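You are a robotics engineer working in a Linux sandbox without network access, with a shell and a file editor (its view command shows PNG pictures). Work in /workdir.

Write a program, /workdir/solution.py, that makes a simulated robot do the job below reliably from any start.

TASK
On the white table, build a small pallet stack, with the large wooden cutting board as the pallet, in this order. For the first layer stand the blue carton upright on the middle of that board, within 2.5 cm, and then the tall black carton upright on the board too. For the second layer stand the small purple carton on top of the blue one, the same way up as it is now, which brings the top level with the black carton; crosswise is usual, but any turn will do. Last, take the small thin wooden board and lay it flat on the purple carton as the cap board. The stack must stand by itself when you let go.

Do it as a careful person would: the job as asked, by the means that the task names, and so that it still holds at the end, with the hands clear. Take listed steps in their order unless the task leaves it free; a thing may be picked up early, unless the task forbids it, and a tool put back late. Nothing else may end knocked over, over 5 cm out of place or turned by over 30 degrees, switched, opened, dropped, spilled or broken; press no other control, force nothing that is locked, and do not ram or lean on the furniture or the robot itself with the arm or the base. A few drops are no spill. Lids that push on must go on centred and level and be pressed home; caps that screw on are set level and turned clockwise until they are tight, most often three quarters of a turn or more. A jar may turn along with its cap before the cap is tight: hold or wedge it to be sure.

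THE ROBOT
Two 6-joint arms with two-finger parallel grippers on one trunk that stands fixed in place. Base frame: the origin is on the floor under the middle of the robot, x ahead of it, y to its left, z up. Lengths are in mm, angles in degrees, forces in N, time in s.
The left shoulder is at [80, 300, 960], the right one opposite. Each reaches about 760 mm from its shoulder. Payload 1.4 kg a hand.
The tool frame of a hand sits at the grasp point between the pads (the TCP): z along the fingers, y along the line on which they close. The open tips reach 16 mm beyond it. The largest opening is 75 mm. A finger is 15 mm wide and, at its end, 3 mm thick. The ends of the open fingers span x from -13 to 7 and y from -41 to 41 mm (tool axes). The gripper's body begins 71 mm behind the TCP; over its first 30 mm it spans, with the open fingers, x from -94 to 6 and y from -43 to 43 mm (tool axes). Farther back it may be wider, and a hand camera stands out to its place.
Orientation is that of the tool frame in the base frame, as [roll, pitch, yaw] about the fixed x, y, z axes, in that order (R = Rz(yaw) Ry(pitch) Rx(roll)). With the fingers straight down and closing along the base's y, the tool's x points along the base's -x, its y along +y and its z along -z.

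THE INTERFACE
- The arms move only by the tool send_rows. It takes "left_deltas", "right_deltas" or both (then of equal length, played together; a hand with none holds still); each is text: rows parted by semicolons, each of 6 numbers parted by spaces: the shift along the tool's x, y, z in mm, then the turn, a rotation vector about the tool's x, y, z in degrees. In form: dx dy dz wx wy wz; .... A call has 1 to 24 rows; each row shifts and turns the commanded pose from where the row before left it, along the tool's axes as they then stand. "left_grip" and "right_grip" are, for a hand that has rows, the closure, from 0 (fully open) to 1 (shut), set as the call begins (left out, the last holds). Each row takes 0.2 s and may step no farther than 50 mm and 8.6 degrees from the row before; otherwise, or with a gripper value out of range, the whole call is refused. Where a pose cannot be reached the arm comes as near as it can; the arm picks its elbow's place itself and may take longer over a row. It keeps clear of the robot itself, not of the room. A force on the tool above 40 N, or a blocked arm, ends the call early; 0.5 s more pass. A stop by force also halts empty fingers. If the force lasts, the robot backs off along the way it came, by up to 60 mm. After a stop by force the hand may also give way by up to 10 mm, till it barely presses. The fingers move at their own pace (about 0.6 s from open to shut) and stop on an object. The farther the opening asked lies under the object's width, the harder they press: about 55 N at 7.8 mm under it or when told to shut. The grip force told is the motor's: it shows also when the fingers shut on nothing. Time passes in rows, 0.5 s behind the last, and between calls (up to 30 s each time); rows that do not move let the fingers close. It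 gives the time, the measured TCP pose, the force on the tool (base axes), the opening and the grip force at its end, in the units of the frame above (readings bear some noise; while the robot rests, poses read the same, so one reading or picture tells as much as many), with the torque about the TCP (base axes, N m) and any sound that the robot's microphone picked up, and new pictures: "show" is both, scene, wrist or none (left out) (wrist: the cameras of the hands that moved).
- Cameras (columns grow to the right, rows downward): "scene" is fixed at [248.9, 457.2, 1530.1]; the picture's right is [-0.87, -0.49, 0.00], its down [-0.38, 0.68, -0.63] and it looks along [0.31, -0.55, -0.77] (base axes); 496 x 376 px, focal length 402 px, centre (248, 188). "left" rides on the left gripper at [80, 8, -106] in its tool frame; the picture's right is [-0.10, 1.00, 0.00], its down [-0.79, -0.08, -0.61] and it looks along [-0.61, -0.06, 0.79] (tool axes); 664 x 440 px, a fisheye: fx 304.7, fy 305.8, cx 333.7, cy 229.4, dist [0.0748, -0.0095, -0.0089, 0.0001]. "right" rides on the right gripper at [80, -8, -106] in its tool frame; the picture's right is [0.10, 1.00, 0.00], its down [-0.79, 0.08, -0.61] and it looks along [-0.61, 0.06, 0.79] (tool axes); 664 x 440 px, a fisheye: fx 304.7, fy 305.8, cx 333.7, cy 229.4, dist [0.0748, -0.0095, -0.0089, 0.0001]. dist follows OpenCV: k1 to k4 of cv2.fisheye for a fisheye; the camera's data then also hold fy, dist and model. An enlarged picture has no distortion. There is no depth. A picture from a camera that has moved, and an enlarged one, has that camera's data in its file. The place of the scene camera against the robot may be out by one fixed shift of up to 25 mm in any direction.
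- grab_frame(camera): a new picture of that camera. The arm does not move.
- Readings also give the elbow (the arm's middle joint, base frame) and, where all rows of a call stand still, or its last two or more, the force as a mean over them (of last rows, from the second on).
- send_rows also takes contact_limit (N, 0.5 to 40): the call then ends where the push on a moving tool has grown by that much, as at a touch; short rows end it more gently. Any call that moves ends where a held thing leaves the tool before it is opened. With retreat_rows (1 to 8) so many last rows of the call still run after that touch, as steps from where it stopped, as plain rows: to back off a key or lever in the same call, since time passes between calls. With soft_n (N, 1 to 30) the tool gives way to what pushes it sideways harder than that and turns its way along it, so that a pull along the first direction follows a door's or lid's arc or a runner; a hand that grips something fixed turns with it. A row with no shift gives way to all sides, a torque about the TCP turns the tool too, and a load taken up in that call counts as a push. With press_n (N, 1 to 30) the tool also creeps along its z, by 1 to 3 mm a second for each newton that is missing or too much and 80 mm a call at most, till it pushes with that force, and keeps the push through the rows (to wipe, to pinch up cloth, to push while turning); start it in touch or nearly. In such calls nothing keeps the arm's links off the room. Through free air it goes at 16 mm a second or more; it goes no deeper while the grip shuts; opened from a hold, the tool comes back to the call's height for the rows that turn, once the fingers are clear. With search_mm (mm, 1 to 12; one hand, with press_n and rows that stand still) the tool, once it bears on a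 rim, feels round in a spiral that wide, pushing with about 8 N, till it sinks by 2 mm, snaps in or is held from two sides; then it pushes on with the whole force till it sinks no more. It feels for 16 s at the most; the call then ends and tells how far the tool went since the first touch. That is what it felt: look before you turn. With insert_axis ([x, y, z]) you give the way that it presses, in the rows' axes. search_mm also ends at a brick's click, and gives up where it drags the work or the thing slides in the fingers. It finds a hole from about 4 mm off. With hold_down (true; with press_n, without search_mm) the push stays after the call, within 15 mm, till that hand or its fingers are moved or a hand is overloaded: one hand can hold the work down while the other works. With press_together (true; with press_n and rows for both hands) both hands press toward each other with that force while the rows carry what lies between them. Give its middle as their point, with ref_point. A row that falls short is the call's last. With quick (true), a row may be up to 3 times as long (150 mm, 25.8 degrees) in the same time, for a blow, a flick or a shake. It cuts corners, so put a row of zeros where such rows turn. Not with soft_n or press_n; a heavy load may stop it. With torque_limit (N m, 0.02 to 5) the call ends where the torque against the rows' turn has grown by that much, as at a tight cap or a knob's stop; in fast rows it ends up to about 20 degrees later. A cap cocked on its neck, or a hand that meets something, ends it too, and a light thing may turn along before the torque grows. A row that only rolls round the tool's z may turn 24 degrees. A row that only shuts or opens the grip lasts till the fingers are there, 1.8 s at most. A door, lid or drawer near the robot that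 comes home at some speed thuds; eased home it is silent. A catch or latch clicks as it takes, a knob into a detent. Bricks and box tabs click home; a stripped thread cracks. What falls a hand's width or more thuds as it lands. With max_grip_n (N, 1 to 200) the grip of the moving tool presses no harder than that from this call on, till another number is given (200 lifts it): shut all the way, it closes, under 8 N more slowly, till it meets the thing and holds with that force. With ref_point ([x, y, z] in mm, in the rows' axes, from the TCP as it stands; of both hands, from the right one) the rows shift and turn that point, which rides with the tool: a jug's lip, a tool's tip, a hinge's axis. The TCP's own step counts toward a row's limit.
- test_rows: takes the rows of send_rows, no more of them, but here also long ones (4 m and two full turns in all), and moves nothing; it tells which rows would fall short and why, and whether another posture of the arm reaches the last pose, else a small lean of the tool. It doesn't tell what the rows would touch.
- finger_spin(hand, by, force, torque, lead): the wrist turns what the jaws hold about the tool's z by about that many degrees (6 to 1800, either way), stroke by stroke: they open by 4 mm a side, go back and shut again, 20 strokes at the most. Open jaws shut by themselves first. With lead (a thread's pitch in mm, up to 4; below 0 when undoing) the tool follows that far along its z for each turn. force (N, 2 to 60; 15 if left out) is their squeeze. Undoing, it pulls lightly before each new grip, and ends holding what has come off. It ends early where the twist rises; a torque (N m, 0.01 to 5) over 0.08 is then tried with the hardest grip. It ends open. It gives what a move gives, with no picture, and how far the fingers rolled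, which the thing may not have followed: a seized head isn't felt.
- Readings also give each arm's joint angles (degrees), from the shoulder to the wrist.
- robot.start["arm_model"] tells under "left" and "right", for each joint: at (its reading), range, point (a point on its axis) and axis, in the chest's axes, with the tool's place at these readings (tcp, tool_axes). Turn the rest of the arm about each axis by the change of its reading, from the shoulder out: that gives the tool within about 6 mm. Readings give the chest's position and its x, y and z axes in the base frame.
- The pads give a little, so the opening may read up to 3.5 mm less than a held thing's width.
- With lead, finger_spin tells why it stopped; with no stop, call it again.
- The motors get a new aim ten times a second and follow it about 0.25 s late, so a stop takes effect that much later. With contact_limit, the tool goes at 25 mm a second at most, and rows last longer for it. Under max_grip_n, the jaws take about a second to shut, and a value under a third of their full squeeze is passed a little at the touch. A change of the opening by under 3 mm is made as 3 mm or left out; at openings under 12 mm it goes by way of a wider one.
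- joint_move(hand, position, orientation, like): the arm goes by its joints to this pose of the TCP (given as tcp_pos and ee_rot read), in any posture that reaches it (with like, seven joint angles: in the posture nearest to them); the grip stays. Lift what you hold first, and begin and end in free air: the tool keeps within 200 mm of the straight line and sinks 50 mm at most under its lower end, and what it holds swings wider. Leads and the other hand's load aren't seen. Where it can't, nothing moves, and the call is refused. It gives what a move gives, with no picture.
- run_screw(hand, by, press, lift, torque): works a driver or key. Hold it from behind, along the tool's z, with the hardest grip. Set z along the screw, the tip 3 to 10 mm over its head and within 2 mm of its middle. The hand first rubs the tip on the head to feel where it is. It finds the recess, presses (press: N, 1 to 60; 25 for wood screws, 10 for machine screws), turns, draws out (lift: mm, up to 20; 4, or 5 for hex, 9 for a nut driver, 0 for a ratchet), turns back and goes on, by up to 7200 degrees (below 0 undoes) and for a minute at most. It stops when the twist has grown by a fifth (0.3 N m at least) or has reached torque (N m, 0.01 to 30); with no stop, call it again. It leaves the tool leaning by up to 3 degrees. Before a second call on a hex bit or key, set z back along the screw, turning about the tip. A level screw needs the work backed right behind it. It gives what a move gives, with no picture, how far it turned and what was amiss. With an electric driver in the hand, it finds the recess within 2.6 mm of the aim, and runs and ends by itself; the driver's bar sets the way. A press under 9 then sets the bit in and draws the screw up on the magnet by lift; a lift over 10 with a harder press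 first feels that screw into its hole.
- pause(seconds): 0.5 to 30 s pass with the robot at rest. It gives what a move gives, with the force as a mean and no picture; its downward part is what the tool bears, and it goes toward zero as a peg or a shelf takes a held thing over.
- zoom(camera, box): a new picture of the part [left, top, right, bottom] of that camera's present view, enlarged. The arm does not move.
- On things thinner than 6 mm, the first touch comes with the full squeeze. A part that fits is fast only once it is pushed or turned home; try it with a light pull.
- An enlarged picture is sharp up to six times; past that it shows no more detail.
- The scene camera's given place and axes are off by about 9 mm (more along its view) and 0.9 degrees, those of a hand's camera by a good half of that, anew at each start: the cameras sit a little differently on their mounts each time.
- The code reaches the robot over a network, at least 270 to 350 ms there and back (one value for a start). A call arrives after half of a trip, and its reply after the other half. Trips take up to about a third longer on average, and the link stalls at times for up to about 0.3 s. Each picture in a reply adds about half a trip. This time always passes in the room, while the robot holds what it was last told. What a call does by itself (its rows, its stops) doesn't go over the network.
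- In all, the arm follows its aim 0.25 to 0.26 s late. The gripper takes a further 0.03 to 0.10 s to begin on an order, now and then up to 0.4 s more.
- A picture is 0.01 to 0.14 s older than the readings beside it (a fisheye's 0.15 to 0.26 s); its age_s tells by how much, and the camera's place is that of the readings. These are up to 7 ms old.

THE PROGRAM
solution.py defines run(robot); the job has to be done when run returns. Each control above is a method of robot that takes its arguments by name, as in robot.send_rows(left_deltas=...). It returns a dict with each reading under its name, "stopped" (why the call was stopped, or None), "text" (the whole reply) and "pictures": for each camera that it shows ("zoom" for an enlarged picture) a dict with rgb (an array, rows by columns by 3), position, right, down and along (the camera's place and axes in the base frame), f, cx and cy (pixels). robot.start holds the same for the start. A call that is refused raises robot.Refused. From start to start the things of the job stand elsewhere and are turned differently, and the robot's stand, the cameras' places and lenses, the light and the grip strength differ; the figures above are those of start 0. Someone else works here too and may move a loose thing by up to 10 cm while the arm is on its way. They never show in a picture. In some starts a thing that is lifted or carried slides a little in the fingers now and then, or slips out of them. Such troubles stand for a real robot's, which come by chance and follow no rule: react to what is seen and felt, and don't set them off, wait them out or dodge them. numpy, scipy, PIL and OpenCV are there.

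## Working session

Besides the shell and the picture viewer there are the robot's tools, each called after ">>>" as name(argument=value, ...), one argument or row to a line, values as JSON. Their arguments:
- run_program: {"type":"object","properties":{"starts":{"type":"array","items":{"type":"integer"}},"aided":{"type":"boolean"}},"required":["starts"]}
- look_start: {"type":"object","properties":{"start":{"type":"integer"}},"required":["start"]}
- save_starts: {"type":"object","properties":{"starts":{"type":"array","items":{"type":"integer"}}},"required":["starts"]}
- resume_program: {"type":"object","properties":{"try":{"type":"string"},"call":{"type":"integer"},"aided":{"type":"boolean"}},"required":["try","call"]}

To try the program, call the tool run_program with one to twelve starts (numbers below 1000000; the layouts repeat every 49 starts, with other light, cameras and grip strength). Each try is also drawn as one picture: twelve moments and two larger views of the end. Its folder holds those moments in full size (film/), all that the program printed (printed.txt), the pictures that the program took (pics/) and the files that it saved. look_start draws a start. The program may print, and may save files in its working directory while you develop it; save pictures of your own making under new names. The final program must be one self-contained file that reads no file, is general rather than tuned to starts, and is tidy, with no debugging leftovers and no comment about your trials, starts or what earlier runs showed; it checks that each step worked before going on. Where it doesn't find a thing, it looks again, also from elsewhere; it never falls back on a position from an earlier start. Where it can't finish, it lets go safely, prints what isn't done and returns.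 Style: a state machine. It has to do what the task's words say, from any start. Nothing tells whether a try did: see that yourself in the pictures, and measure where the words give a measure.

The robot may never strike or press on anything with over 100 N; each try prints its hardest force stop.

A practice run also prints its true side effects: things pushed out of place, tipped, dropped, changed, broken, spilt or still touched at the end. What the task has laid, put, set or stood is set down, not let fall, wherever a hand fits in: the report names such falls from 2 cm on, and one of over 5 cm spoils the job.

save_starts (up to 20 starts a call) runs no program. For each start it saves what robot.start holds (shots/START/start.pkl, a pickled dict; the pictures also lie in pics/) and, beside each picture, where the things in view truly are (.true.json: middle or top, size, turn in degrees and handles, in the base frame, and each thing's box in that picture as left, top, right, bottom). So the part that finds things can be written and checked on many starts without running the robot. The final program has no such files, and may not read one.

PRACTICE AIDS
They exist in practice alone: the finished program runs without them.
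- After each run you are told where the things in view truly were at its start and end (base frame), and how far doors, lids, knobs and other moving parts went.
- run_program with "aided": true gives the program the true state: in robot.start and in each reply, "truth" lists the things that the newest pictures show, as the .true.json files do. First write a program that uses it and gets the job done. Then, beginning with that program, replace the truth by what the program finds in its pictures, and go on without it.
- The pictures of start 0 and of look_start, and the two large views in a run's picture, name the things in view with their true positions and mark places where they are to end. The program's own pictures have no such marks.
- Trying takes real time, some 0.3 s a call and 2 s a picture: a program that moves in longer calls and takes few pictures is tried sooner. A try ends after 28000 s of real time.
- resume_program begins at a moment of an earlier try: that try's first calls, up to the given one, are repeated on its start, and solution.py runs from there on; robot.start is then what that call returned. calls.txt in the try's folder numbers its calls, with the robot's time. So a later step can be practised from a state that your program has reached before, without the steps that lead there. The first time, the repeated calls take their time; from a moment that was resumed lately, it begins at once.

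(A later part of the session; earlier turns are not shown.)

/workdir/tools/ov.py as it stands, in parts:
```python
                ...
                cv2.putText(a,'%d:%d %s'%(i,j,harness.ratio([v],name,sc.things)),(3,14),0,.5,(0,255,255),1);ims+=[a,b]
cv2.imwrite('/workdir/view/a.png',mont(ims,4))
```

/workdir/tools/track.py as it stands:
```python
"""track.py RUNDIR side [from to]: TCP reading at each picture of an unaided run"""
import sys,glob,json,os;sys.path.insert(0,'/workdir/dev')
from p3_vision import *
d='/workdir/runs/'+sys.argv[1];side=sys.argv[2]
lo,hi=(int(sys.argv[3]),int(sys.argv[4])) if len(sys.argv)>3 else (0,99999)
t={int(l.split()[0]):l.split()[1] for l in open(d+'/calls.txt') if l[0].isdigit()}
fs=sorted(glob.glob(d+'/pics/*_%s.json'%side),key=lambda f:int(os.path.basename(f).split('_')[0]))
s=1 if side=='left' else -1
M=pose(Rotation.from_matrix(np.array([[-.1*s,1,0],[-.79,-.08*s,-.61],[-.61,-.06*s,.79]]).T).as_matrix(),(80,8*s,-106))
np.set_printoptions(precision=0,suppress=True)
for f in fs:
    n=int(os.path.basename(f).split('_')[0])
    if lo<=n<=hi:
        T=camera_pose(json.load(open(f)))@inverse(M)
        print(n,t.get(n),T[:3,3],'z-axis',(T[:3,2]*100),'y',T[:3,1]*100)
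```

View /workdir/runs/024_start4908/film.png

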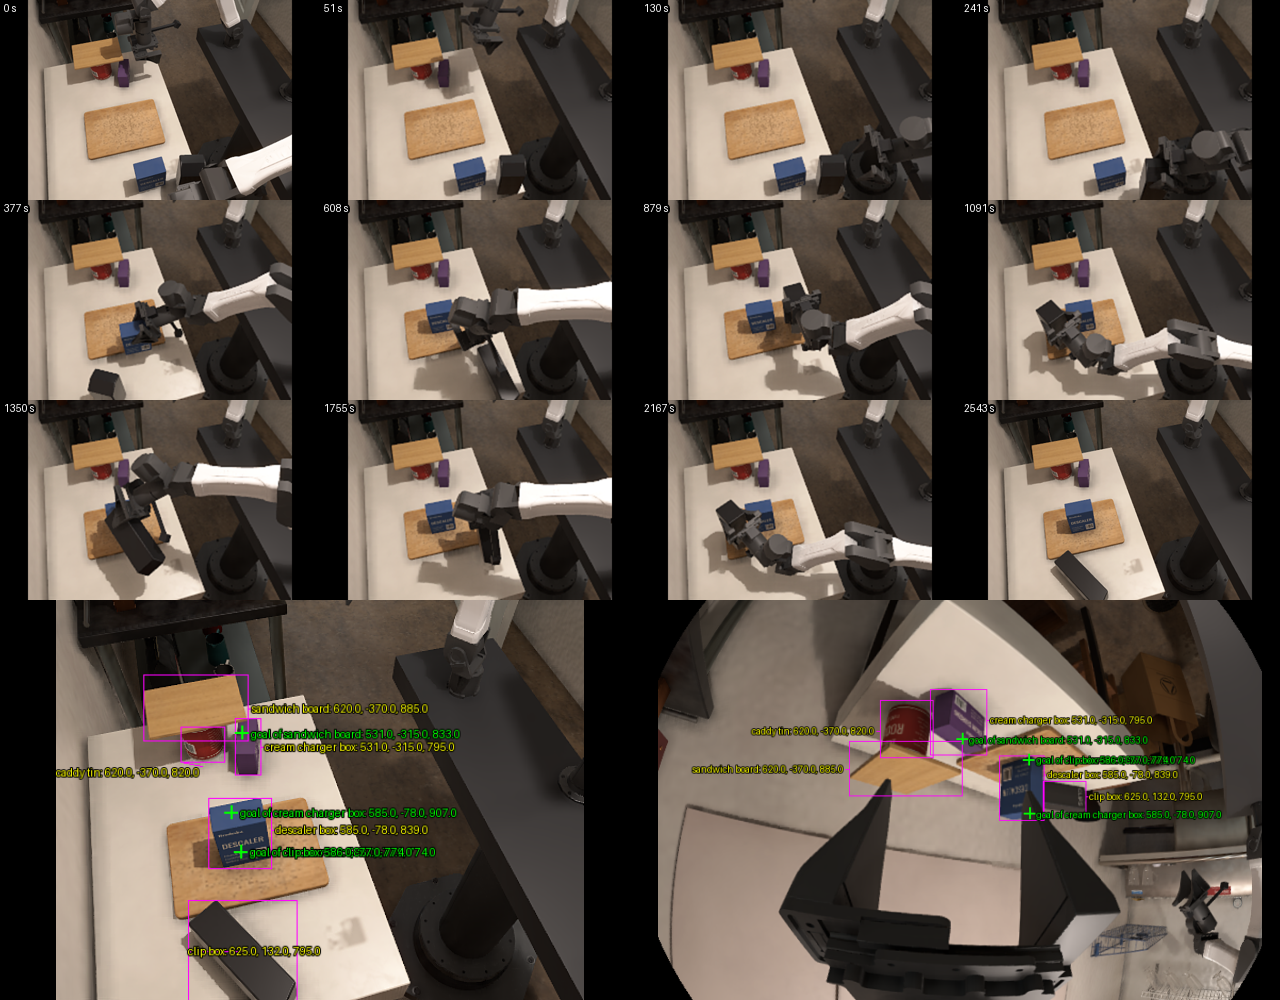

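```bash
cd /workdir; cat runs/024_start4908/printed.txt; python3 tools/track.py 024_start4908 left | cut -c1-90 | head -120
```

```text
Interrupted: stopped in row 6 (left hand): the held thing left the tool; the commanded pose is now the measured one
Not done: no safe way was found to move the black carton. The black carton is not in place on the large board. The purple carton is not in place on the blue carton. The cap board is not in place on the purple carton.
0 None [395. 302. 888.] z-axis [  -1.    0. -100.] y [ -0. 100.   0.]
11 27.6 [ 299.  480. 1020.] z-axis [ 51. -34. -79.] y [54. 84. -1.]
13 32.0 [ 421.  300. 1025.] z-axis [ 23. -44. -87.] y [88. 47. -0.]
16 37.9 [ 388.  200. 1030.] z-axis [ 37.  -7. -93.] y [17. 98. -0.]
19 46.6 [ 349.   19. 1019.] z-axis [ 48.  13. -87.] y [-26.  97.   0.]
22 55.1 [ 520.  171. 1061.] z-axis [ 64. -30. -71.] y [43. 91. -0.]
40 114.8 [346. 341. 973.] z-axis [ 59. -11. -80.] y [48. 84. 24.]
44 119.7 [350. 319. 975.] z-axis [ 64. -11. -76.] y [45. 85. 26.]
47 123.5 [352. 305. 964.] z-axis [ 67. -10. -73.] y [40. 88. 24.]
51 128.8 [349. 286. 954.] z-axis [ 70. -10. -71.] y [35. 91. 21.]
55 135.7 [347. 270. 943.] z-axis [ 72. -10. -68.] y [29. 94. 17.]
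58 140.4 [344. 252. 935.] z-axis [ 76. -10. -64.] y [23. 96. 13.]
62 146.2 [338. 237. 925.] z-axis [ 79. -10. -61.] y [18. 98.  7.]
66 155.4 [355. 214. 940.] z-axis [ 82. -20. -54.] y [22. 97. -2.]
74 169.4 [431. 190. 900.] z-axis [ 81. -24. -54.] y [27. 96. -3.]
86 191.2 [431. 194. 921.] z-axis [ 81. -22. -54.] y [25. 97. -3.]
89 205.5 [438. 191. 926.] z-axis [ 83. -22. -52.] y [24. 97. -3.]
94 213.2 [443. 191. 920.] z-axis [ 84. -22. -50.] y [23. 97. -3.]
98 220.4 [444. 191. 920.] z-axis [ 85. -22. -47.] y [24. 97. -3.]
107 242.7 [359. 215. 959.] z-axis [ 84. -22. -49.] y [24. 97. -3.]
111 251.8 [341. 231. 924.] z-axis [ 77. -15. -62.] y [25. 97.  8.]
115 258.5 [361. 212. 940.] z-axis [ 80. -23. -55.] y [26. 97. -2.]
121 269.8 [435. 192. 901.] z-axis [ 81. -23. -54.] y [26. 97. -3.]
128 280.9 [437. 192. 925.] z-axis [ 81. -23. -54.] y [26. 96. -2.]
132 286.4 [436. 226. 959.] z-axis [ 82. -23. -53.] y [26. 97. -2.]
135 295.0 [480. 253. 969.] z-axis [ 82. -22. -53.] y [25. 97. -3.]
138 302.4 [533. 258. 969.] z-axis [ 82. -21. -54.] y [24. 97. -3.]
142 307.0 [587. 245. 964.] z-axis [ 81. -20. -55.] y [23. 97. -2.]
145 310.6 [641. 232. 956.] z-axis [ 81. -18. -55.] y [21. 98. -0.]
148 314.4 [667. 206. 940.] z-axis [ 79. -27. -55.] y [31. 95. -1.]
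152 318.9 [676. 170. 924.] z-axis [ 73. -42. -54.] y [47. 88. -4.]
156 324.3 [676. 170. 912.] z-axis [ 72. -44. -54.] y [50. 87. -3.]
159 327.4 [678. 172. 906.] z-axis [ 73. -43. -54.] y [49. 87. -4.]
165 334.9 [609. 213. 955.] z-axis [ 73. -43. -54.] y [49. 87. -4.]
168 338.5 [607. 240. 977.] z-axis [ 75. -42. -50.] y [47. 88. -4.]
172 343.7 [602. 219. 979.] z-axis [ 80. -37. -47.] y [42. 91. -1.]
175 348.2 [600. 200. 983.] z-axis [ 84. -34. -43.] y [37. 93.  0.]
178 352.5 [593. 182. 988.] z-axis [ 88. -30. -38.] y [32. 95.  0.]
181 358.3 [583. 165. 995.] z-axis [ 91. -27. -32.] y [28. 96. -1.]
185 366.3 [ 571.  150. 1001.] z-axis [ 94. -23. -26.] y [23. 97. -4.]
189 373.1 [547. 131. 985.] z-axis [ 95. -19. -24.] y [19. 98. -4.]
192 378.4 [525. 119. 968.] z-axis [ 95. -17. -25.] y [16. 99. -3.]
195 383.9 [500. 108. 952.] z-axis [ 96. -14. -24.] y [14. 99. -2.]
198 389.8 [474. 102. 938.] z-axis [ 97. -11. -24.] y [11. 99. -1.]
203 399.4 [430. 133. 874.] z-axis [ 93.  -0. -38.] y [  1. 100.   1.]
207 405.6 [453. 148. 872.] z-axis [ 93.   0. -37.] y [ -1. 100.  -1.]
214 419.6 [543. 149. 839.] z-axis [ 93.   2. -38.] y [ -3. 100.  -1.]
219 437.6 [546. 149. 864.] z-axis [ 92.   2. -38.] y [ -3. 100.  -1.]
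222 441.2 [553.  92. 880.] z-axis [ 93.   0. -37.] y [ -0. 100.  -1.]
226 447.2 [560.  33. 892.] z-axis [ 92.  -2. -38.] y [  2. 100.  -1.]
229 451.0 [572. -20. 894.] z-axis [ 92.  -4. -38.] y [  3. 100.  -1.]
232 454.8 [589. -65. 882.] z-axis [ 92.  -1. -39.] y [  1. 100.  -0.]
235 458.4 [593. -78. 880.] z-axis [ 92.  -1. -39.] y [  1. 100.  -1.]
240 465.0 [592. -76. 864.] z-axis [ 92.  -3. -38.] y [  3. 100.  -1.]
244 471.0 [595. -74. 864.] z-axis [ 92.  -2. -39.] y [  2. 100.  -2.]
249 479.9 [507. -69. 898.] z-axis [ 92.  -2. -39.] y [  2. 100.  -1.]
253 486.1 [515. -72. 976.] z-axis [ 97.   0. -24.] y [ -1. 100.  -2.]
256 490.8 [544. -47. 993.] z-axis [ 97.  -4. -25.] y [  4. 100.  -2.]
260 496.5 [ 630.   71. 1063.] z-axis [ 95. -23. -22.] y [24. 97.  5.]
263 501.5 [ 635.  114. 1049.] z-axis [ 93. -24. -28.] y [27. 96.  8.]
266 507.6 [ 637.  158. 1030.] z-axis [ 90. -25. -36.] y [30. 95. 11.]
269 515.8 [ 632.  200. 1014.] z-axis [ 87. -26. -42.] y [34. 93. 12.]
273 521.6 [ 620.  240. 1000.] z-axis [ 83. -28. -48.] y [37. 92. 11.]
278 530.1 [608. 211. 946.] z-axis [ 72. -44. -54.] y [49. 87. -5.]
283 537.4 [674. 169. 902.] z-axis [ 73. -43. -53.] y [49. 87. -4.]
291 558.4 [673. 170. 925.] z-axis [ 73. -42. -54.] y [47. 88. -4.]
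295 564.6 [679. 168. 925.] z-axis [ 73. -43. -53.] y [49. 87. -3.]
298 570.0 [680. 170. 919.] z-axis [ 74. -43. -52.] y [49. 87. -3.]
303 584.9 [608. 212. 965.] z-axis [ 74. -43. -52.] y [49. 87. -3.]
309 595.6 [609. 209. 945.] z-axis [ 72. -43. -54.] y [49. 87. -4.]
314 611.8 [674. 169. 903.] z-axis [ 73. -43. -53.] y [49. 87. -3.]
321 620.8 [674. 169. 927.] z-axis [ 73. -42. -54.] y [48. 88. -4.]
325 625.8 [666. 147. 951.] z-axis [ 62. -61. -50.] y [69. 72. -2.]
328 629.7 [623. 112. 951.] z-axis [ 48. -72. -50.] y [82. 57. -2.]
331 635.5 [583.  82. 952.] z-axis [ 34. -80. -49.] y [91. 41. -3.]
334 640.8 [545.  51. 957.] z-axis [ 19. -85. -49.] y [97. 22. -1.]
337 645.5 [501.  18. 959.] z-axis [  0. -88. -48.] y [100.   2.  -3.]
341 654.2 [496.  14. 958.] z-axis [ -1. -90. -45.] y [100.   1.  -4.]
344 661.3 [492.  10. 960.] z-axis [ -2. -91. -41.] y [100.  -0.  -5.]
350 670.0 [522.  25. 990.] z-axis [ 12. -93. -35.] y [99. 13. -1.]
354 677.1 [501.  85. 932.] z-axis [ 16. -47. -87.] y [96. 30.  2.]
357 681.6 [487. 109. 935.] z-axis [ 13. -29. -95.] y [96. 27.  5.]
361 686.9 [467. 138. 904.] z-axis [   3.   -4. -100.] y [97. 22.  2.]
364 691.5 [455. 154. 877.] z-axis [ -4.  16. -99.] y [98. 18. -1.]
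368 696.7 [452. 158. 871.] z-axis [ -6.  19. -98.] y [98. 18. -2.]
373 705.4 [458. 106. 795.] z-axis [ -5.  20. -98.] y [99. 17. -2.]
380 715.2 [457. 105. 814.] z-axis [ -6.  19. -98.] y [99. 17. -2.]
383 719.8 [452. 101. 842.] z-axis [ -4.  19. -98.] y [98. 18. -1.]
386 724.4 [449.  96. 848.] z-axis [ -4.  14. -99.] y [98. 17. -2.]
389 729.0 [452.  91. 856.] z-axis [  -3.    9. -100.] y [98. 18. -2.]
392 733.8 [454.  86. 863.] z-axis [  -3.    3. -100.] y [98. 18. -2.]
395 738.5 [453.  82. 872.] z-axis [  -2.   -1. -100.] y [98. 17. -2.]
399 746.0 [454.  74. 879.] z-axis [  -1.   -8. -100.] y [99. 17. -2.]
402 750.6 [445.  73. 893.] z-axis [ -0. -12. -99.] y [98. 19. -2.]
405 755.3 [439.  70. 905.] z-axis [  0. -17. -99.] y [98. 19. -3.]
408 759.7 [426.  67. 918.] z-axis [  1. -22. -98.] y [98. 21. -3.]
411 763.9 [427.  61. 923.] z-axis [  1. -26. -96.] y [98. 20. -4.]
414 768.8 [442.  56. 923.] z-axis [  1. -30. -95.] y [98. 18. -4.]
417 773.9 [457.  48. 920.] z-axis [ -0. -36. -93.] y [99. 13. -6.]
420 779.3 [467.  44. 920.] z-axis [ -1. -40. -92.] y [99. 11. -6.]
424 785.6 [466.  38. 922.] z-axis [ -0. -45. -89.] y [99. 10. -5.]
427 791.2 [464.  34. 926.] z-axis [ -0. -50. -87.] y [99. 10. -6.]
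430 796.5 [463.  30. 927.] z-axis [ -0. -54. -84.] y [99.  9. -6.]
433 802.2 [462.  26. 930.] z-axis [ -1. -59. -81.] y [99.  8. -7.]
436 805.3 [460.  20. 932.] z-axis [ -1. -62. -78.] y [100.   7.  -6.]
439 811.8 [459.  18. 936.] z-axis [ -1. -66. -75.] y [100.   6.  -6.]
442 817.9 [459.  19. 955.] z-axis [ -2. -70. -71.] y [100.   4.  -7.]
445 823.7 [459.  19. 972.] z-axis [ -3. -74. -68.] y [100.   3.  -8.]
448 827.1 [465.  23. 977.] z-axis [ -4. -77. -64.] y [100.   1.  -7.]
452 839.5 [471.  26. 973.] z-axis [ -7. -80. -60.] y [100.  -2.  -9.]
455 844.4 [477.  29. 972.] z-axis [ -9. -83. -56.] y [100.  -5.  -8.]
458 848.2 [484.  34. 971.] z-axis [-11. -85. -51.] y [99. -8. -8.]
461 854.4 [487.  32. 970.] z-axis [-12. -88. -47.] y [99. -9. -8.]
464 860.1 [488.  28. 968.] z-axis [ -9. -90. -43.] y [99. -6. -8.]
467 863.4 [485.  19. 964.] z-axis [ -7. -92. -38.] y [100.  -4.  -8.]
470 869.6 [484.  11. 960.] z-axis [ -4. -95. -32.] y [100.  -1.  -8.]
473 878.8 [484.   3. 956.] z-axis [ -1. -96. -28.] y [100.   1.  -8.]
477 885.1 [492. -20. 942.] z-axis [ -2. -97. -24.] y [100.  -0.  -8.]
482 895.3 [495. -19. 934.] z-axis [ -4. -98. -21.] y [100.  -3.  -5.]
486 902.1 [495. -20. 932.] z-axis [ -6. -98. -18.] y [100.  -5.  -3.]Traceback (most recent call last):
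  File "/workdir/tools/track.py", line 15, in <module>
    print(n,t.get(n),T[:3,3],'z-axis',(T[:3,2]*100),'y',T[:3,1]*100)
    ~~~~~^^^^^^^^^^^^^^^^^^^^^^^^^^^^^^^^^^^^^^^^^^^^^^^^^^^^^^^^^^^
BrokenPipeError: [Errno 32] Broken pipe
```

```bash
cd /workdir; python3 tools/track.py 024_start4908 left 470 2000 2>&1| awk '{$2="";print}' | sed 's/z-axis//; s/ \+/ /g' | awk 'NR%2==1' | cut -c1-80 | head -150; cat /tmp/u1019.py
```

```text
470 [484. 11. 960.] [ -4. -95. -32.] y [100. -1. -8.]
477 [492. -20. 942.] [ -2. -97. -24.] y [100. -0. -8.]
486 [495. -20. 932.] [ -6. -98. -18.] y [100. -5. -3.]
494 [496. -21. 932.] [ -7. -99. -13.] y [100. -6. -3.]
501 [496. -16. 933.] [ -4. -99. -11.] y [100. -3. -8.]
510 [497. -21. 932.] [ -5. -99. -9.] y [100. -5. -2.]
518 [500. -20. 931.] [ -4. -100. -6.] y [100. -4. -2.]
525 [476. -57. 960.] [ 3. -100. -4.] y [100. 3. -7.]
533 [495. -74. 933.] [ -4. -100. -5.] y [100. -4. -5.]
541 [497. -74. 932.] [ -4. -100. -0.] y [100. -4. -3.]
549 [498. -64. 937.] [ -6. -100. 1.] y [100. -6. -6.]
557 [500. -74. 933.] [ -4. -100. 4.] y [100. -4. -6.]
565 [500. -75. 932.] [ -3. -99. 12.] y [100. -3. -3.]
573 [491. -23. 936.] [ 3. -99. 12.] y [100. 2. -2.]
579 [508. 41. 959.] [ 16. -98. 12.] y [99. 15. -2.]
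585 [616. 18. 968.] [ 31. -94. 13.] y [95. 31. -4.]
591 [688. -23. 949.] [ 44. -89. 13.] y [90. 44. -6.]
599 [682. -40. 932.] [ 48. -87. 14.] y [88. 48. -5.]
608 [683. -39. 931.] [ 47. -86. 17.] y [88. 47. -4.]
615 [686. -37. 938.] [ 50. -85. 16.] y [87. 50. -7.]
623 [683. -38. 931.] [ 48. -86. 18.] y [88. 48. -5.]
631 [684. -39. 930.] [ 47. -85. 23.] y [88. 48. -3.]
639 [687. -37. 936.] [ 50. -84. 22.] y [86. 50. -6.]
646 [685. -37. 932.] [ 48. -84. 24.] y [87. 48. -6.]
654 [685. -39. 931.] [ 47. -84. 26.] y [88. 47. -4.]
661 [690. -37. 935.] [ 49. -84. 24.] y [87. 49. -6.]
668 [685. -37. 934.] [ 48. -84. 25.] y [88. 48. -6.]
676 [685. -39. 931.] [ 45. -84. 28.] y [89. 46. -4.]
683 [691. -37. 937.] [ 48. -83. 28.] y [87. 49. -5.]
689 [708. -22. 953.] [ 49. -83. 26.] y [87. 50. -4.]
695 [707. -20. 968.] [ 55. -81. 21.] y [82. 57. 5.]
701 [707. -16. 979.] [ 60. -78. 16.] y [77. 62. 14.]
708 [711. -9. 990.] [ 65. -75. 10.] y [72. 66. 22.]
714 [714. -3. 998.] [ 71. -70. 2.] y [67. 68. 30.]
720 [ 702. -4. 1009.] [ 75. -66. -3.] y [62. 69. 37.]
726 [ 671. -4. 1011.] [ 78. -62. -9.] y [59. 68. 44.]
732 [638. -10. 998.] [ 80. -58. -14.] y [56. 66. 50.]
738 [622. -10. 980.] [ 81. -54. -21.] y [55. 62. 56.]
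745 [612. -7. 985.] [ 83. -49. -27.] y [54. 58. 61.]
751 [597. -1. 994.] [ 83. -45. -34.] y [55. 53. 64.]
757 [ 596. 5. 1011.] [ 80. -45. -40.] y [59. 46. 67.]
763 [ 597. 7. 1021.] [ 77. -44. -46.] y [63. 39. 67.]
769 [ 597. 14. 1011.] [ 78. -34. -53.] y [62. 38. 68.]
775 [594. 22. 996.] [ 78. -23. -58.] y [62. 38. 69.]
781 [589. 28. 980.] [ 76. -17. -63.] y [64. 37. 67.]
788 [581. 29. 956.] [ 72. -11. -68.] y [67. 35. 65.]
794 [570. 37. 932.] [ 66. -10. -74.] y [73. 29. 62.]
800 [563. 49. 930.] [ 63. -7. -78.] y [76. 28. 59.]
806 [564. 69. 928.] [ 57. -0. -82.] y [78. 33. 54.]
812 [558. 78. 922.] [ 52. 3. -86.] y [80. 33. 49.]
818 [544. 70. 909.] [ 47. 1. -89.] y [85. 28. 45.]
824 [522. 67. 894.] [ 41. 1. -91.] y [89. 22. 40.]
831 [497. 73. 889.] [ 35. 1. -94.] y [91. 23. 34.]
837 [483. 95. 882.] [ 30. -0. -95.] y [92. 24. 29.]
843 [484. 121. 874.] [ 25. -1. -97.] y [94. 25. 24.]
849 [484. 126. 870.] [ 19. -5. -98.] y [96. 23. 17.]
855 [476. 115. 887.] [ 15. -9. -98.] y [98. 16. 13.]
861 [458. 87. 870.] [ 11. -12. -99.] y [98. 16. 9.]
867 [451. 91. 850.] [ 8. -16. -98.] y [99. 12. 6.]
873 [447. 95. 844.] [ 5. -18. -98.] y [99. 11. 3.]
880 [445. 91. 855.] [ 5. -18. -98.] y [99. 11. 3.]
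886 [437. 90. 868.] [ 2. -19. -98.] y [100. 8. 0.]
892 [455. 92. 865.] [ 3. -18. -98.] y [99. 11. 1.]
898 [450. 89. 859.] [ 3. -18. -98.] y [99. 11. 1.]
904 [443. 88. 852.] [ 2. -18. -98.] y [99. 10. -0.]
910 [439. 96. 835.] [ -0. -19. -98.] y [100. 7. -2.]
916 [452. 125. 855.] [ -1. -20. -98.] y [100. 9. -3.]
922 [454. 119. 839.] [ -1. -20. -98.] y [99. 12. -3.]
929 [456. 105. 812.] [ 1. -21. -98.] y [98. 17. -3.]
937 [456. 104. 794.] [ 0. -16. -99.] y [98. 18. -3.]
945 [464. 135. 908.] [ 4. -12. -99.] y [99. 15. 3.]
953 [449. 159. 870.] [ -5. 20. -98.] y [98. 18. -1.]
966 [456. 104. 820.] [ -6. 20. -98.] y [98. 19. -2.]
972 [450. 104. 865.] [ -8. 13. -99.] y [98. 17. -6.]
979 [452. 89. 886.] [ -6. 3. -100.] y [99. 13. -6.]
985 [448. 75. 897.] [ -6. -7. -100.] y [99. 15. -7.]
991 [454. 61. 919.] [ -5. -18. -98.] y [99. 12. -7.]
997 [461. 54. 918.] [ -6. -26. -96.] y [ 99. 11. -10.]
1003 [463. 44. 927.] [ -6. -36. -93.] y [ 99. 10. -10.]
1009 [465. 35. 932.] [ -5. -45. -89.] y [ 99. 8. -10.]
1015 [460. 26. 935.] [ -5. -54. -84.] y [ 99. 6. -10.]
1021 [459. 26. 941.] [ -6. -62. -78.] y [ 99. 3. -10.]
1028 [459. 34. 950.] [ -7. -69. -72.] y [100. 0. -10.]
1034 [468. 34. 958.] [ -8. -76. -64.] y [100. -4. -8.]
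1040 [475. 23. 961.] [ -8. -82. -56.] y [100. -5. -8.]
1046 [483. 9. 956.] [ -8. -87. -48.] y [100. -4. -8.]
1052 [480. -36. 962.] [ -8. -91. -40.] y [100. -6. -7.]
1058 [493. -74. 943.] [ -2. -93. -36.] y [100. 0. -6.]
1067 [494. -78. 935.] [ -6. -95. -32.] y [100. -5. -3.]
1075 [496. -76. 934.] [ -5. -97. -24.] y [100. -5. -3.]
1082 [498. -19. 939.] [ -4. -97. -25.] y [100. -2. -6.]
1091 [498. -23. 934.] [ -4. -98. -19.] y [100. -4. -5.]
1099 [498. -24. 933.] [ -5. -99. -16.] y [100. -4. -4.]
1106 [498. -22. 937.] [ -4. -99. -13.] y [100. -3. -7.]
1114 [498. -24. 933.] [ -6. -99. -10.] y [100. -5. -5.]
1122 [493. -60. 938.] [ -8. -100. -2.] y [ 99. -8. -10.]
1130 [499. -77. 934.] [ -3. -100. 1.] y [100. -3. -7.]
1139 [499. -78. 933.] [ -4. -100. 2.] y [100. -4. -5.]
1146 [489. -69. 947.] [ -8. -100. 4.] y [99. -8. -7.]
1154 [501. -77. 934.] [ -3. -100. 5.] y [100. -4. -6.]
1162 [500. -79. 933.] [ -3. -100. 9.] y [100. -3. -4.]
1169 [497. -73. 938.] [ -4. -99. 11.] y [100. -5. -8.]
1177 [501. -79. 935.] [ -2. -99. 14.] y [100. -3. -6.]
1185 [501. -81. 934.] [ -2. -99. 16.] y [100. -3. -4.]
1193 [503. -45. 943.] [ 20. -97. 16.] y [98. 19. -8.]
1199 [520. 11. 983.] [ 54. -82. 17.] y [84. 53. -9.]
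1205 [613. 3. 953.] [ 41. -89. 19.] y [91. 41. -6.]
1211 [684. -29. 943.] [ 43. -88. 19.] y [90. 43. -6.]
1219 [687. -44. 938.] [ 47. -86. 19.] y [88. 47. -5.]
1227 [687. -43. 937.] [ 47. -85. 24.] y [88. 48. -3.]
1234 [694. -43. 949.] [ 50. -83. 26.] y [86. 51. -4.]
1242 [687. -44. 938.] [ 46. -84. 27.] y [88. 47. -5.]
1250 [689. -43. 937.] [ 47. -83. 30.] y [87. 49. -3.]
1258 [706. -20. 950.] [ 50. -81. 29.] y [86. 51. -6.]
1266 [688. -45. 938.] [ 46. -84. 30.] y [88. 46. -5.]
1274 [689. -45. 937.] [ 46. -82. 34.] y [88. 48. -3.]
1281 [708. -32. 960.] [ 55. -77. 32.] y [82. 57. -4.]
1287 [719. 51. 980.] [ 87. -38. 31.] y [41. 91. -3.]
1293 [733. 88. 948.] [95. -2. 30.] y [ 3. 100. -3.]
1301 [736. 87. 927.] [95. 1. 31.] y [ -1. 100. -3.]
1309 [735. 88. 927.] [94. 2. 34.] y [ -1. 100. -4.]
1316 [697. 107. 939.] [94. 9. 33.] y [ -9. 100. -2.]
1323 [687. 100. 964.] [95. 10. 30.] y [-12. 99. 6.]
1329 [693. 85. 977.] [96. 5. 27.] y [-10. 98. 15.]
1335 [699. 72. 993.] [97. 2. 23.] y [-8. 97. 24.]
1341 [695. 66. 979.] [99. 4. 16.] y [-9. 94. 33.]
1347 [692. 62. 968.] [99. 5. 10.] y [-9. 91. 41.]
1353 [687. 65. 955.] [100. 7. 3.] y [-7. 87. 48.]
1359 [683. 65. 948.] [100. 8. -3.] y [-5. 84. 53.]
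1365 [678. 67. 935.] [ 99. 9. -10.] y [-1. 81. 59.]
1371 [663. 71. 936.] [ 97. 16. -15.] y [-3. 77. 64.]
1377 [647. 70. 953.] [ 96. 19. -22.] y [ 1. 72. 69.]
1383 [656. 59. 984.] [ 95. 12. -29.] y [13. 69. 71.]
1389 [ 665. 54. 1002.] [ 96. 7. -28.] y [16. 69. 70.]
1396 [ 674. 56. 1012.] [ 98. 7. -21.] y [ 9. 74. 67.]
1402 [ 688. 61. 1015.] [ 99. 5. -15.] y [ 5. 78. 62.]
1408 [ 673. 58. 1037.] [ 98. 6. -20.] y [ 9. 74. 66.]
1414 [ 658. 55. 1057.] [ 96. 7. -27.] y [15. 70. 70.]
1420 [ 655. 56. 1071.] [ 97. 6. -24.] y [14. 70. 70.]
1426 [ 645. 50. 1085.] [ 95. 4. -29.] y [19. 66. 73.]
1432 [ 629. 52. 1100.] [ 94. 2. -34.] y [26. 61. 75.]
1438 [ 625. 56. 1099.] [ 91. -3. -42.] y [36. 54. 76.]
1451 [622. 57. 839.] [ 88. -5. -47.] y [43. 50. 75.]
1458 [668. 138. 917.] [ 92. -3. -40.] y [35. 54. 77.]
import sys,json,os,glob;sys.path.insert(0,'/workdir/dev')
from replay import *
np.set_printoptions(precision=1,suppress=True,linewidth=200)
d='/workdir/runs/021_start1019/pics/'
start=unpack(pickle.load(open('/workdir/runs/022_start1019/log.pkl','rb'))[0][2])
def pic(n,k):
    p=json.load(open(d+'%03d_%s.json'%(n,k)));p['rgb']=cv2.imread(d+'%03d_%s.png'%(n,k))[...,::-1].copy();return p
class Fake:
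    def __init__(s): s.start=start;s.open={'left':75,'right':75};s.last=dict(start)
    def reply(s,n):
        r=dict(s.last);r['pictures']={};r['stopped']=None
        for side in SIDES:
            if os.path.exists(d+'%03d_%s.json'%(n,side)):
                p=r['pictures'][side]=pic(n,side);T=camera_pose(p)@inverse(M[side])
                r[side+'_tcp_pos']=T[:3,3];r[side+'_ee_rot']=Rotation.from_matrix(T[:3,:3]).as_euler('xyz',degrees=True)
            r[side+'_opening']=s.open[side]
        s.last=r;return r
    def send_rows(s,**k): return s.reply(s.n)
    def zoom(s,**k): return {'pictures':{'zoom':pic(s.z,'zoom')}}
F=Fake();body=Body(F);sc=Scene(body);M={s:a.mount.copy() for s,a in body.arms.items()}
files=sorted((int(os.path.basename(f).split('_')[0]),os.path.basename(f)[:-5].split('_')[1]) for f in glob.glob(d+'*.json'))
zooms=[n for n,k in files if k=='zoom']
r=F.reply(11)
for a in body.arms.values(): a.read(r)
F.z=10;ov=sc.overview();shots=[]
for n in sorted({n for n,k in files if k in SIDES and 10<n<40}):
    r=F.reply(n)
    for a in body.arms.values(): a.read(r)
    shots+=[Shot(body.arms[s],r['pictures'][s],body.arms) for s in r['pictures']]
got={}
p6_scene.DEBUG=lambda kind,sc,shots,views: got.update(views=views,shots=shots)
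print(sc.survey(ov,shots))
def take(name,side):
    a=body.arms[side];gr=inverse(sc.places()[name])@a.hand()
    if name=='cap':
        y=UP*np.sign(gr[2,1]);z=unit(gr[:3,2]*[1,1,0]);gr=pose(np.c_[np.cross(y,z),y,z],gr[:3,3]*[1,1,0])
    sc.take(name,a,gr);F.open[side]=WIDTH[name]-1
def rel(side): F.open[side]=OPENING[sc.held];sc.release()
EV=eval(sys.argv[1]);hi=int(sys.argv[2])
for n in sorted({n for n,k in files if k=='left' and 40<n<=hi}):
    F.n=n;F.z=min(z for z in zooms if z>n);sc.look();P=sc.places()
    if n>=int(sys.argv[3]):
        print(n,' | '.join('%s %s y%.0f l%.0f %s'%(m[:3],P[m][:3,3].round(),yaw_of(P[m]),lean_of(P[m]),'+'.join(harness.ratio([v],m,sc.things) for v in got['views'])) for m in ('pallet','black')),sc.lost,sc.vague,flush=True)
    if n in EV:
        e=EV[n]
        take(*e) if len(e)==2 else rel(e[0])
```

```bash
cd /workdir; cat > /tmp/sheet.py <<'EOF'
import sys,glob,os,cv2,numpy as np
d='/workdir/runs/'+sys.argv[1]+'/pics/'
kinds=sys.argv[2].split(',')
rows=[]
for n in map(int,sys.argv[3:]):
    ims=[]
    for k in kinds:
        fs=sorted((int(os.path.basename(f).split('_')[0]),f) for f in glob.glob(d+'*_%s.png'%k))
        m,f=next((m,f) for m,f in fs if m>=n)
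        im=cv2.imread(f);im=cv2.resize(im,(int(im.shape[1]*330/im.shape[0]),330));cv2.putText(im,'%d %s'%(m,k),(5,20),0,0.7,(0,255,0),2);ims.append(im)
    rows.append(np.hstack(ims))
w=max(r.shape[1] for r in rows)
cv2.imwrite('/workdir/view/a.png',np.vstack([np.pad(r,((0,0),(0,w-r.shape[1]),(0,0))) for r in rows]))
EOF
python3 /tmp/sheet.py 024_start4908 zoom,left,right 337 344 380 486 510
```

```text
(no output)
```

View /workdir/view/a.png

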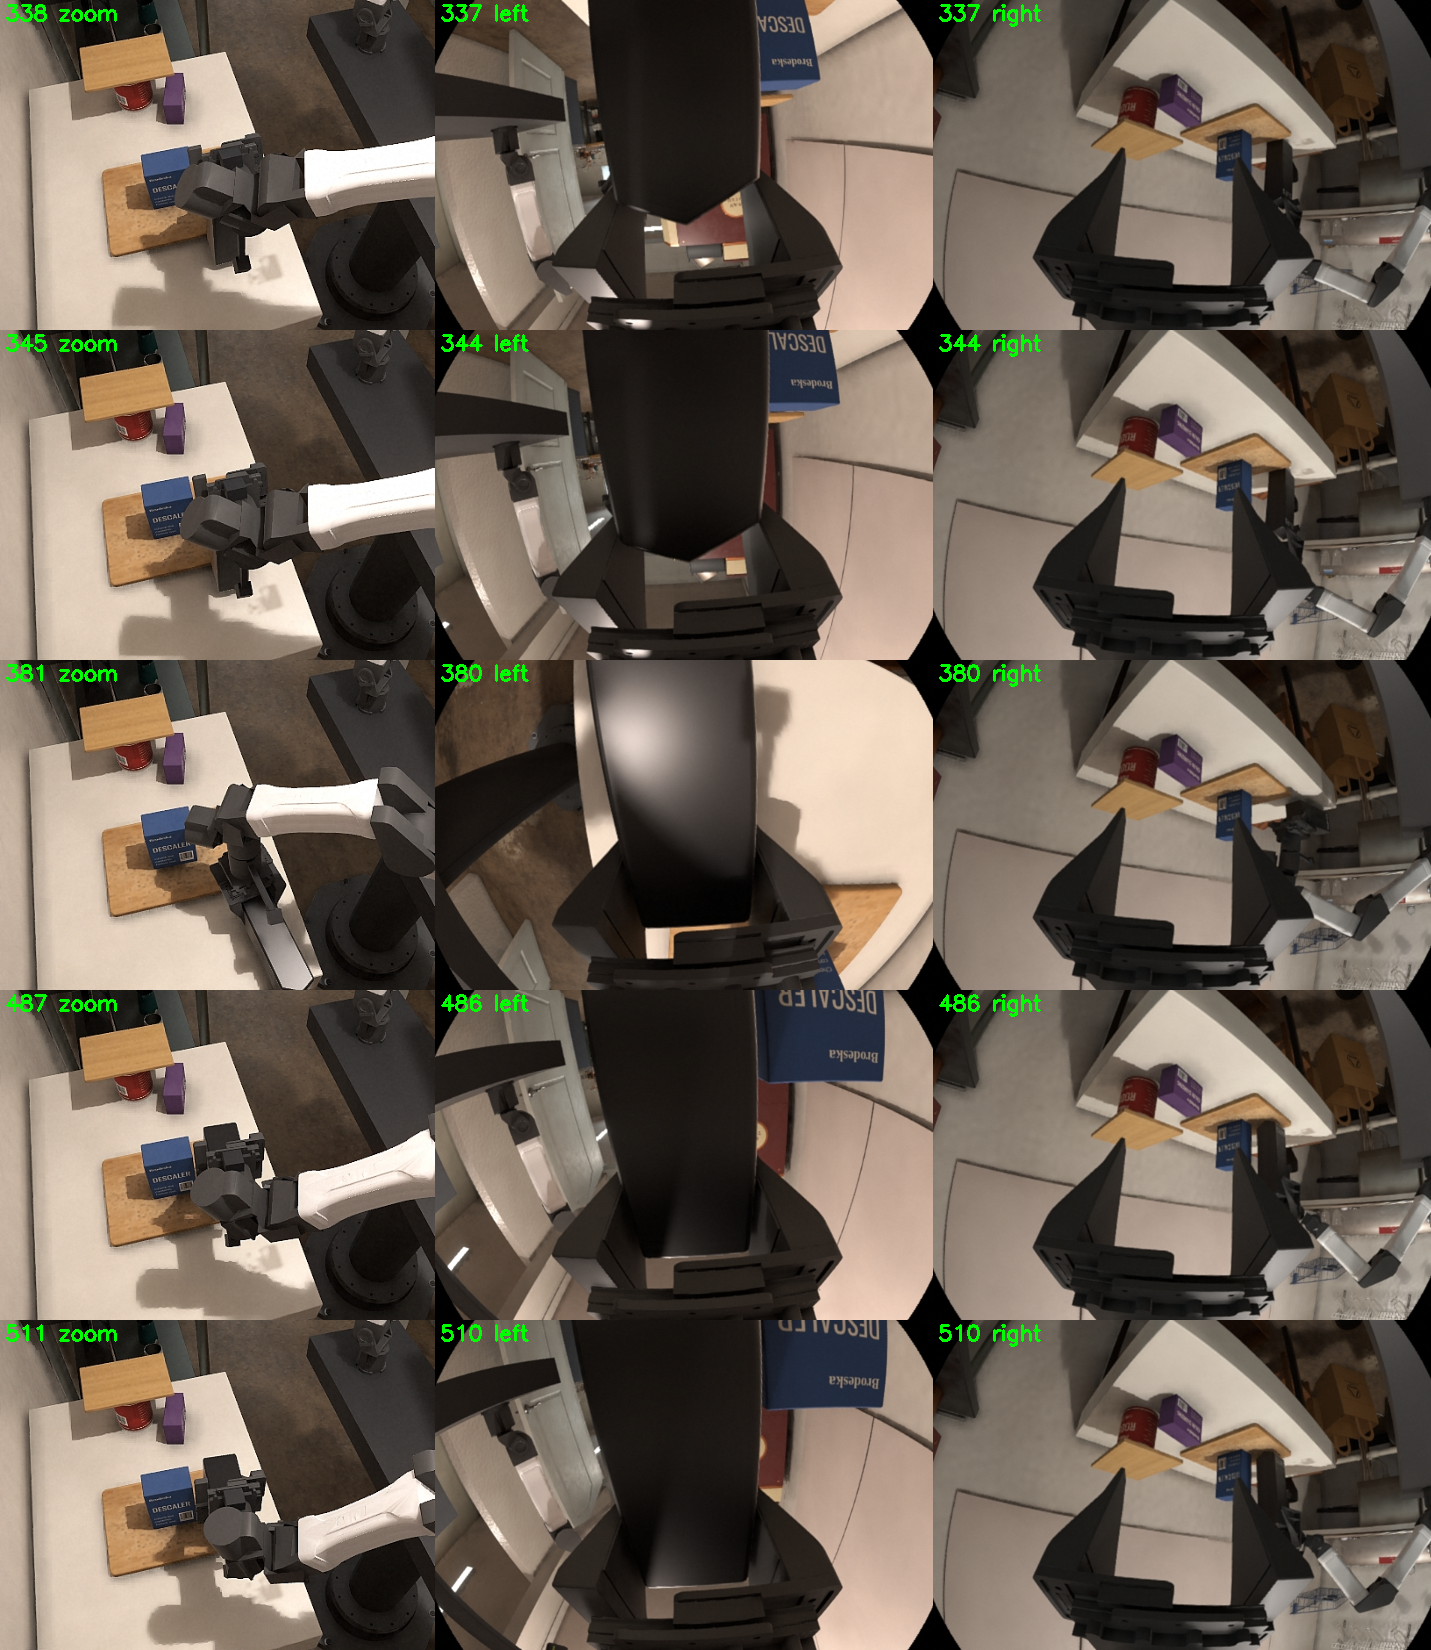

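```bash
cd /workdir; cat > /tmp/sheet2.py <<'EOF'
import sys,glob,os,cv2,numpy as np
d='/workdir/runs/'+sys.argv[1]+'/pics/'
k=sys.argv[2];ims=[]
fs=sorted((int(os.path.basename(f).split('_')[0]),f) for f in glob.glob(d+'*_%s.png'%k))
for n in map(int,sys.argv[3:]):
    m,f=next((m,f) for m,f in fs if m>=n)
    im=cv2.imread(f);im=(255*(im/255.)**0.6).astype(np.uint8);im=cv2.resize(im,(480,int(im.shape[0]*480/im.shape[1])));cv2.putText(im,'%d %s'%(m,k),(5,20),0,0.7,(0,255,0),2);ims.append(im)
while len(ims)%3: ims.append(0*ims[0])
cv2.imwrite('/workdir/view/a.png',np.vstack([np.hstack(ims[i:i+3]) for i in range(0,len(ims),3)]))
EOF
python3 /tmp/sheet2.py 024_start4908 left 283 291 295 298 314 321 325 328 331 334 337 341 344 346 350; ls runs/024_start4908/pics | grep -E '^3[3-5]' | grep png | tr '\n' ' '
```

```text
331_left.png 331_right.png 332_zoom.png 334_left.png 334_right.png 335_zoom.png 337_left.png 337_right.png 338_zoom.png 341_left.png 341_right.png 342_zoom.png 344_left.png 344_right.png 345_zoom.png 350_left.png 350_right.png 351_zoom.png 354_left.png 354_right.png 355_zoom.png 357_left.png 357_right.png 358_zoom.png 
```

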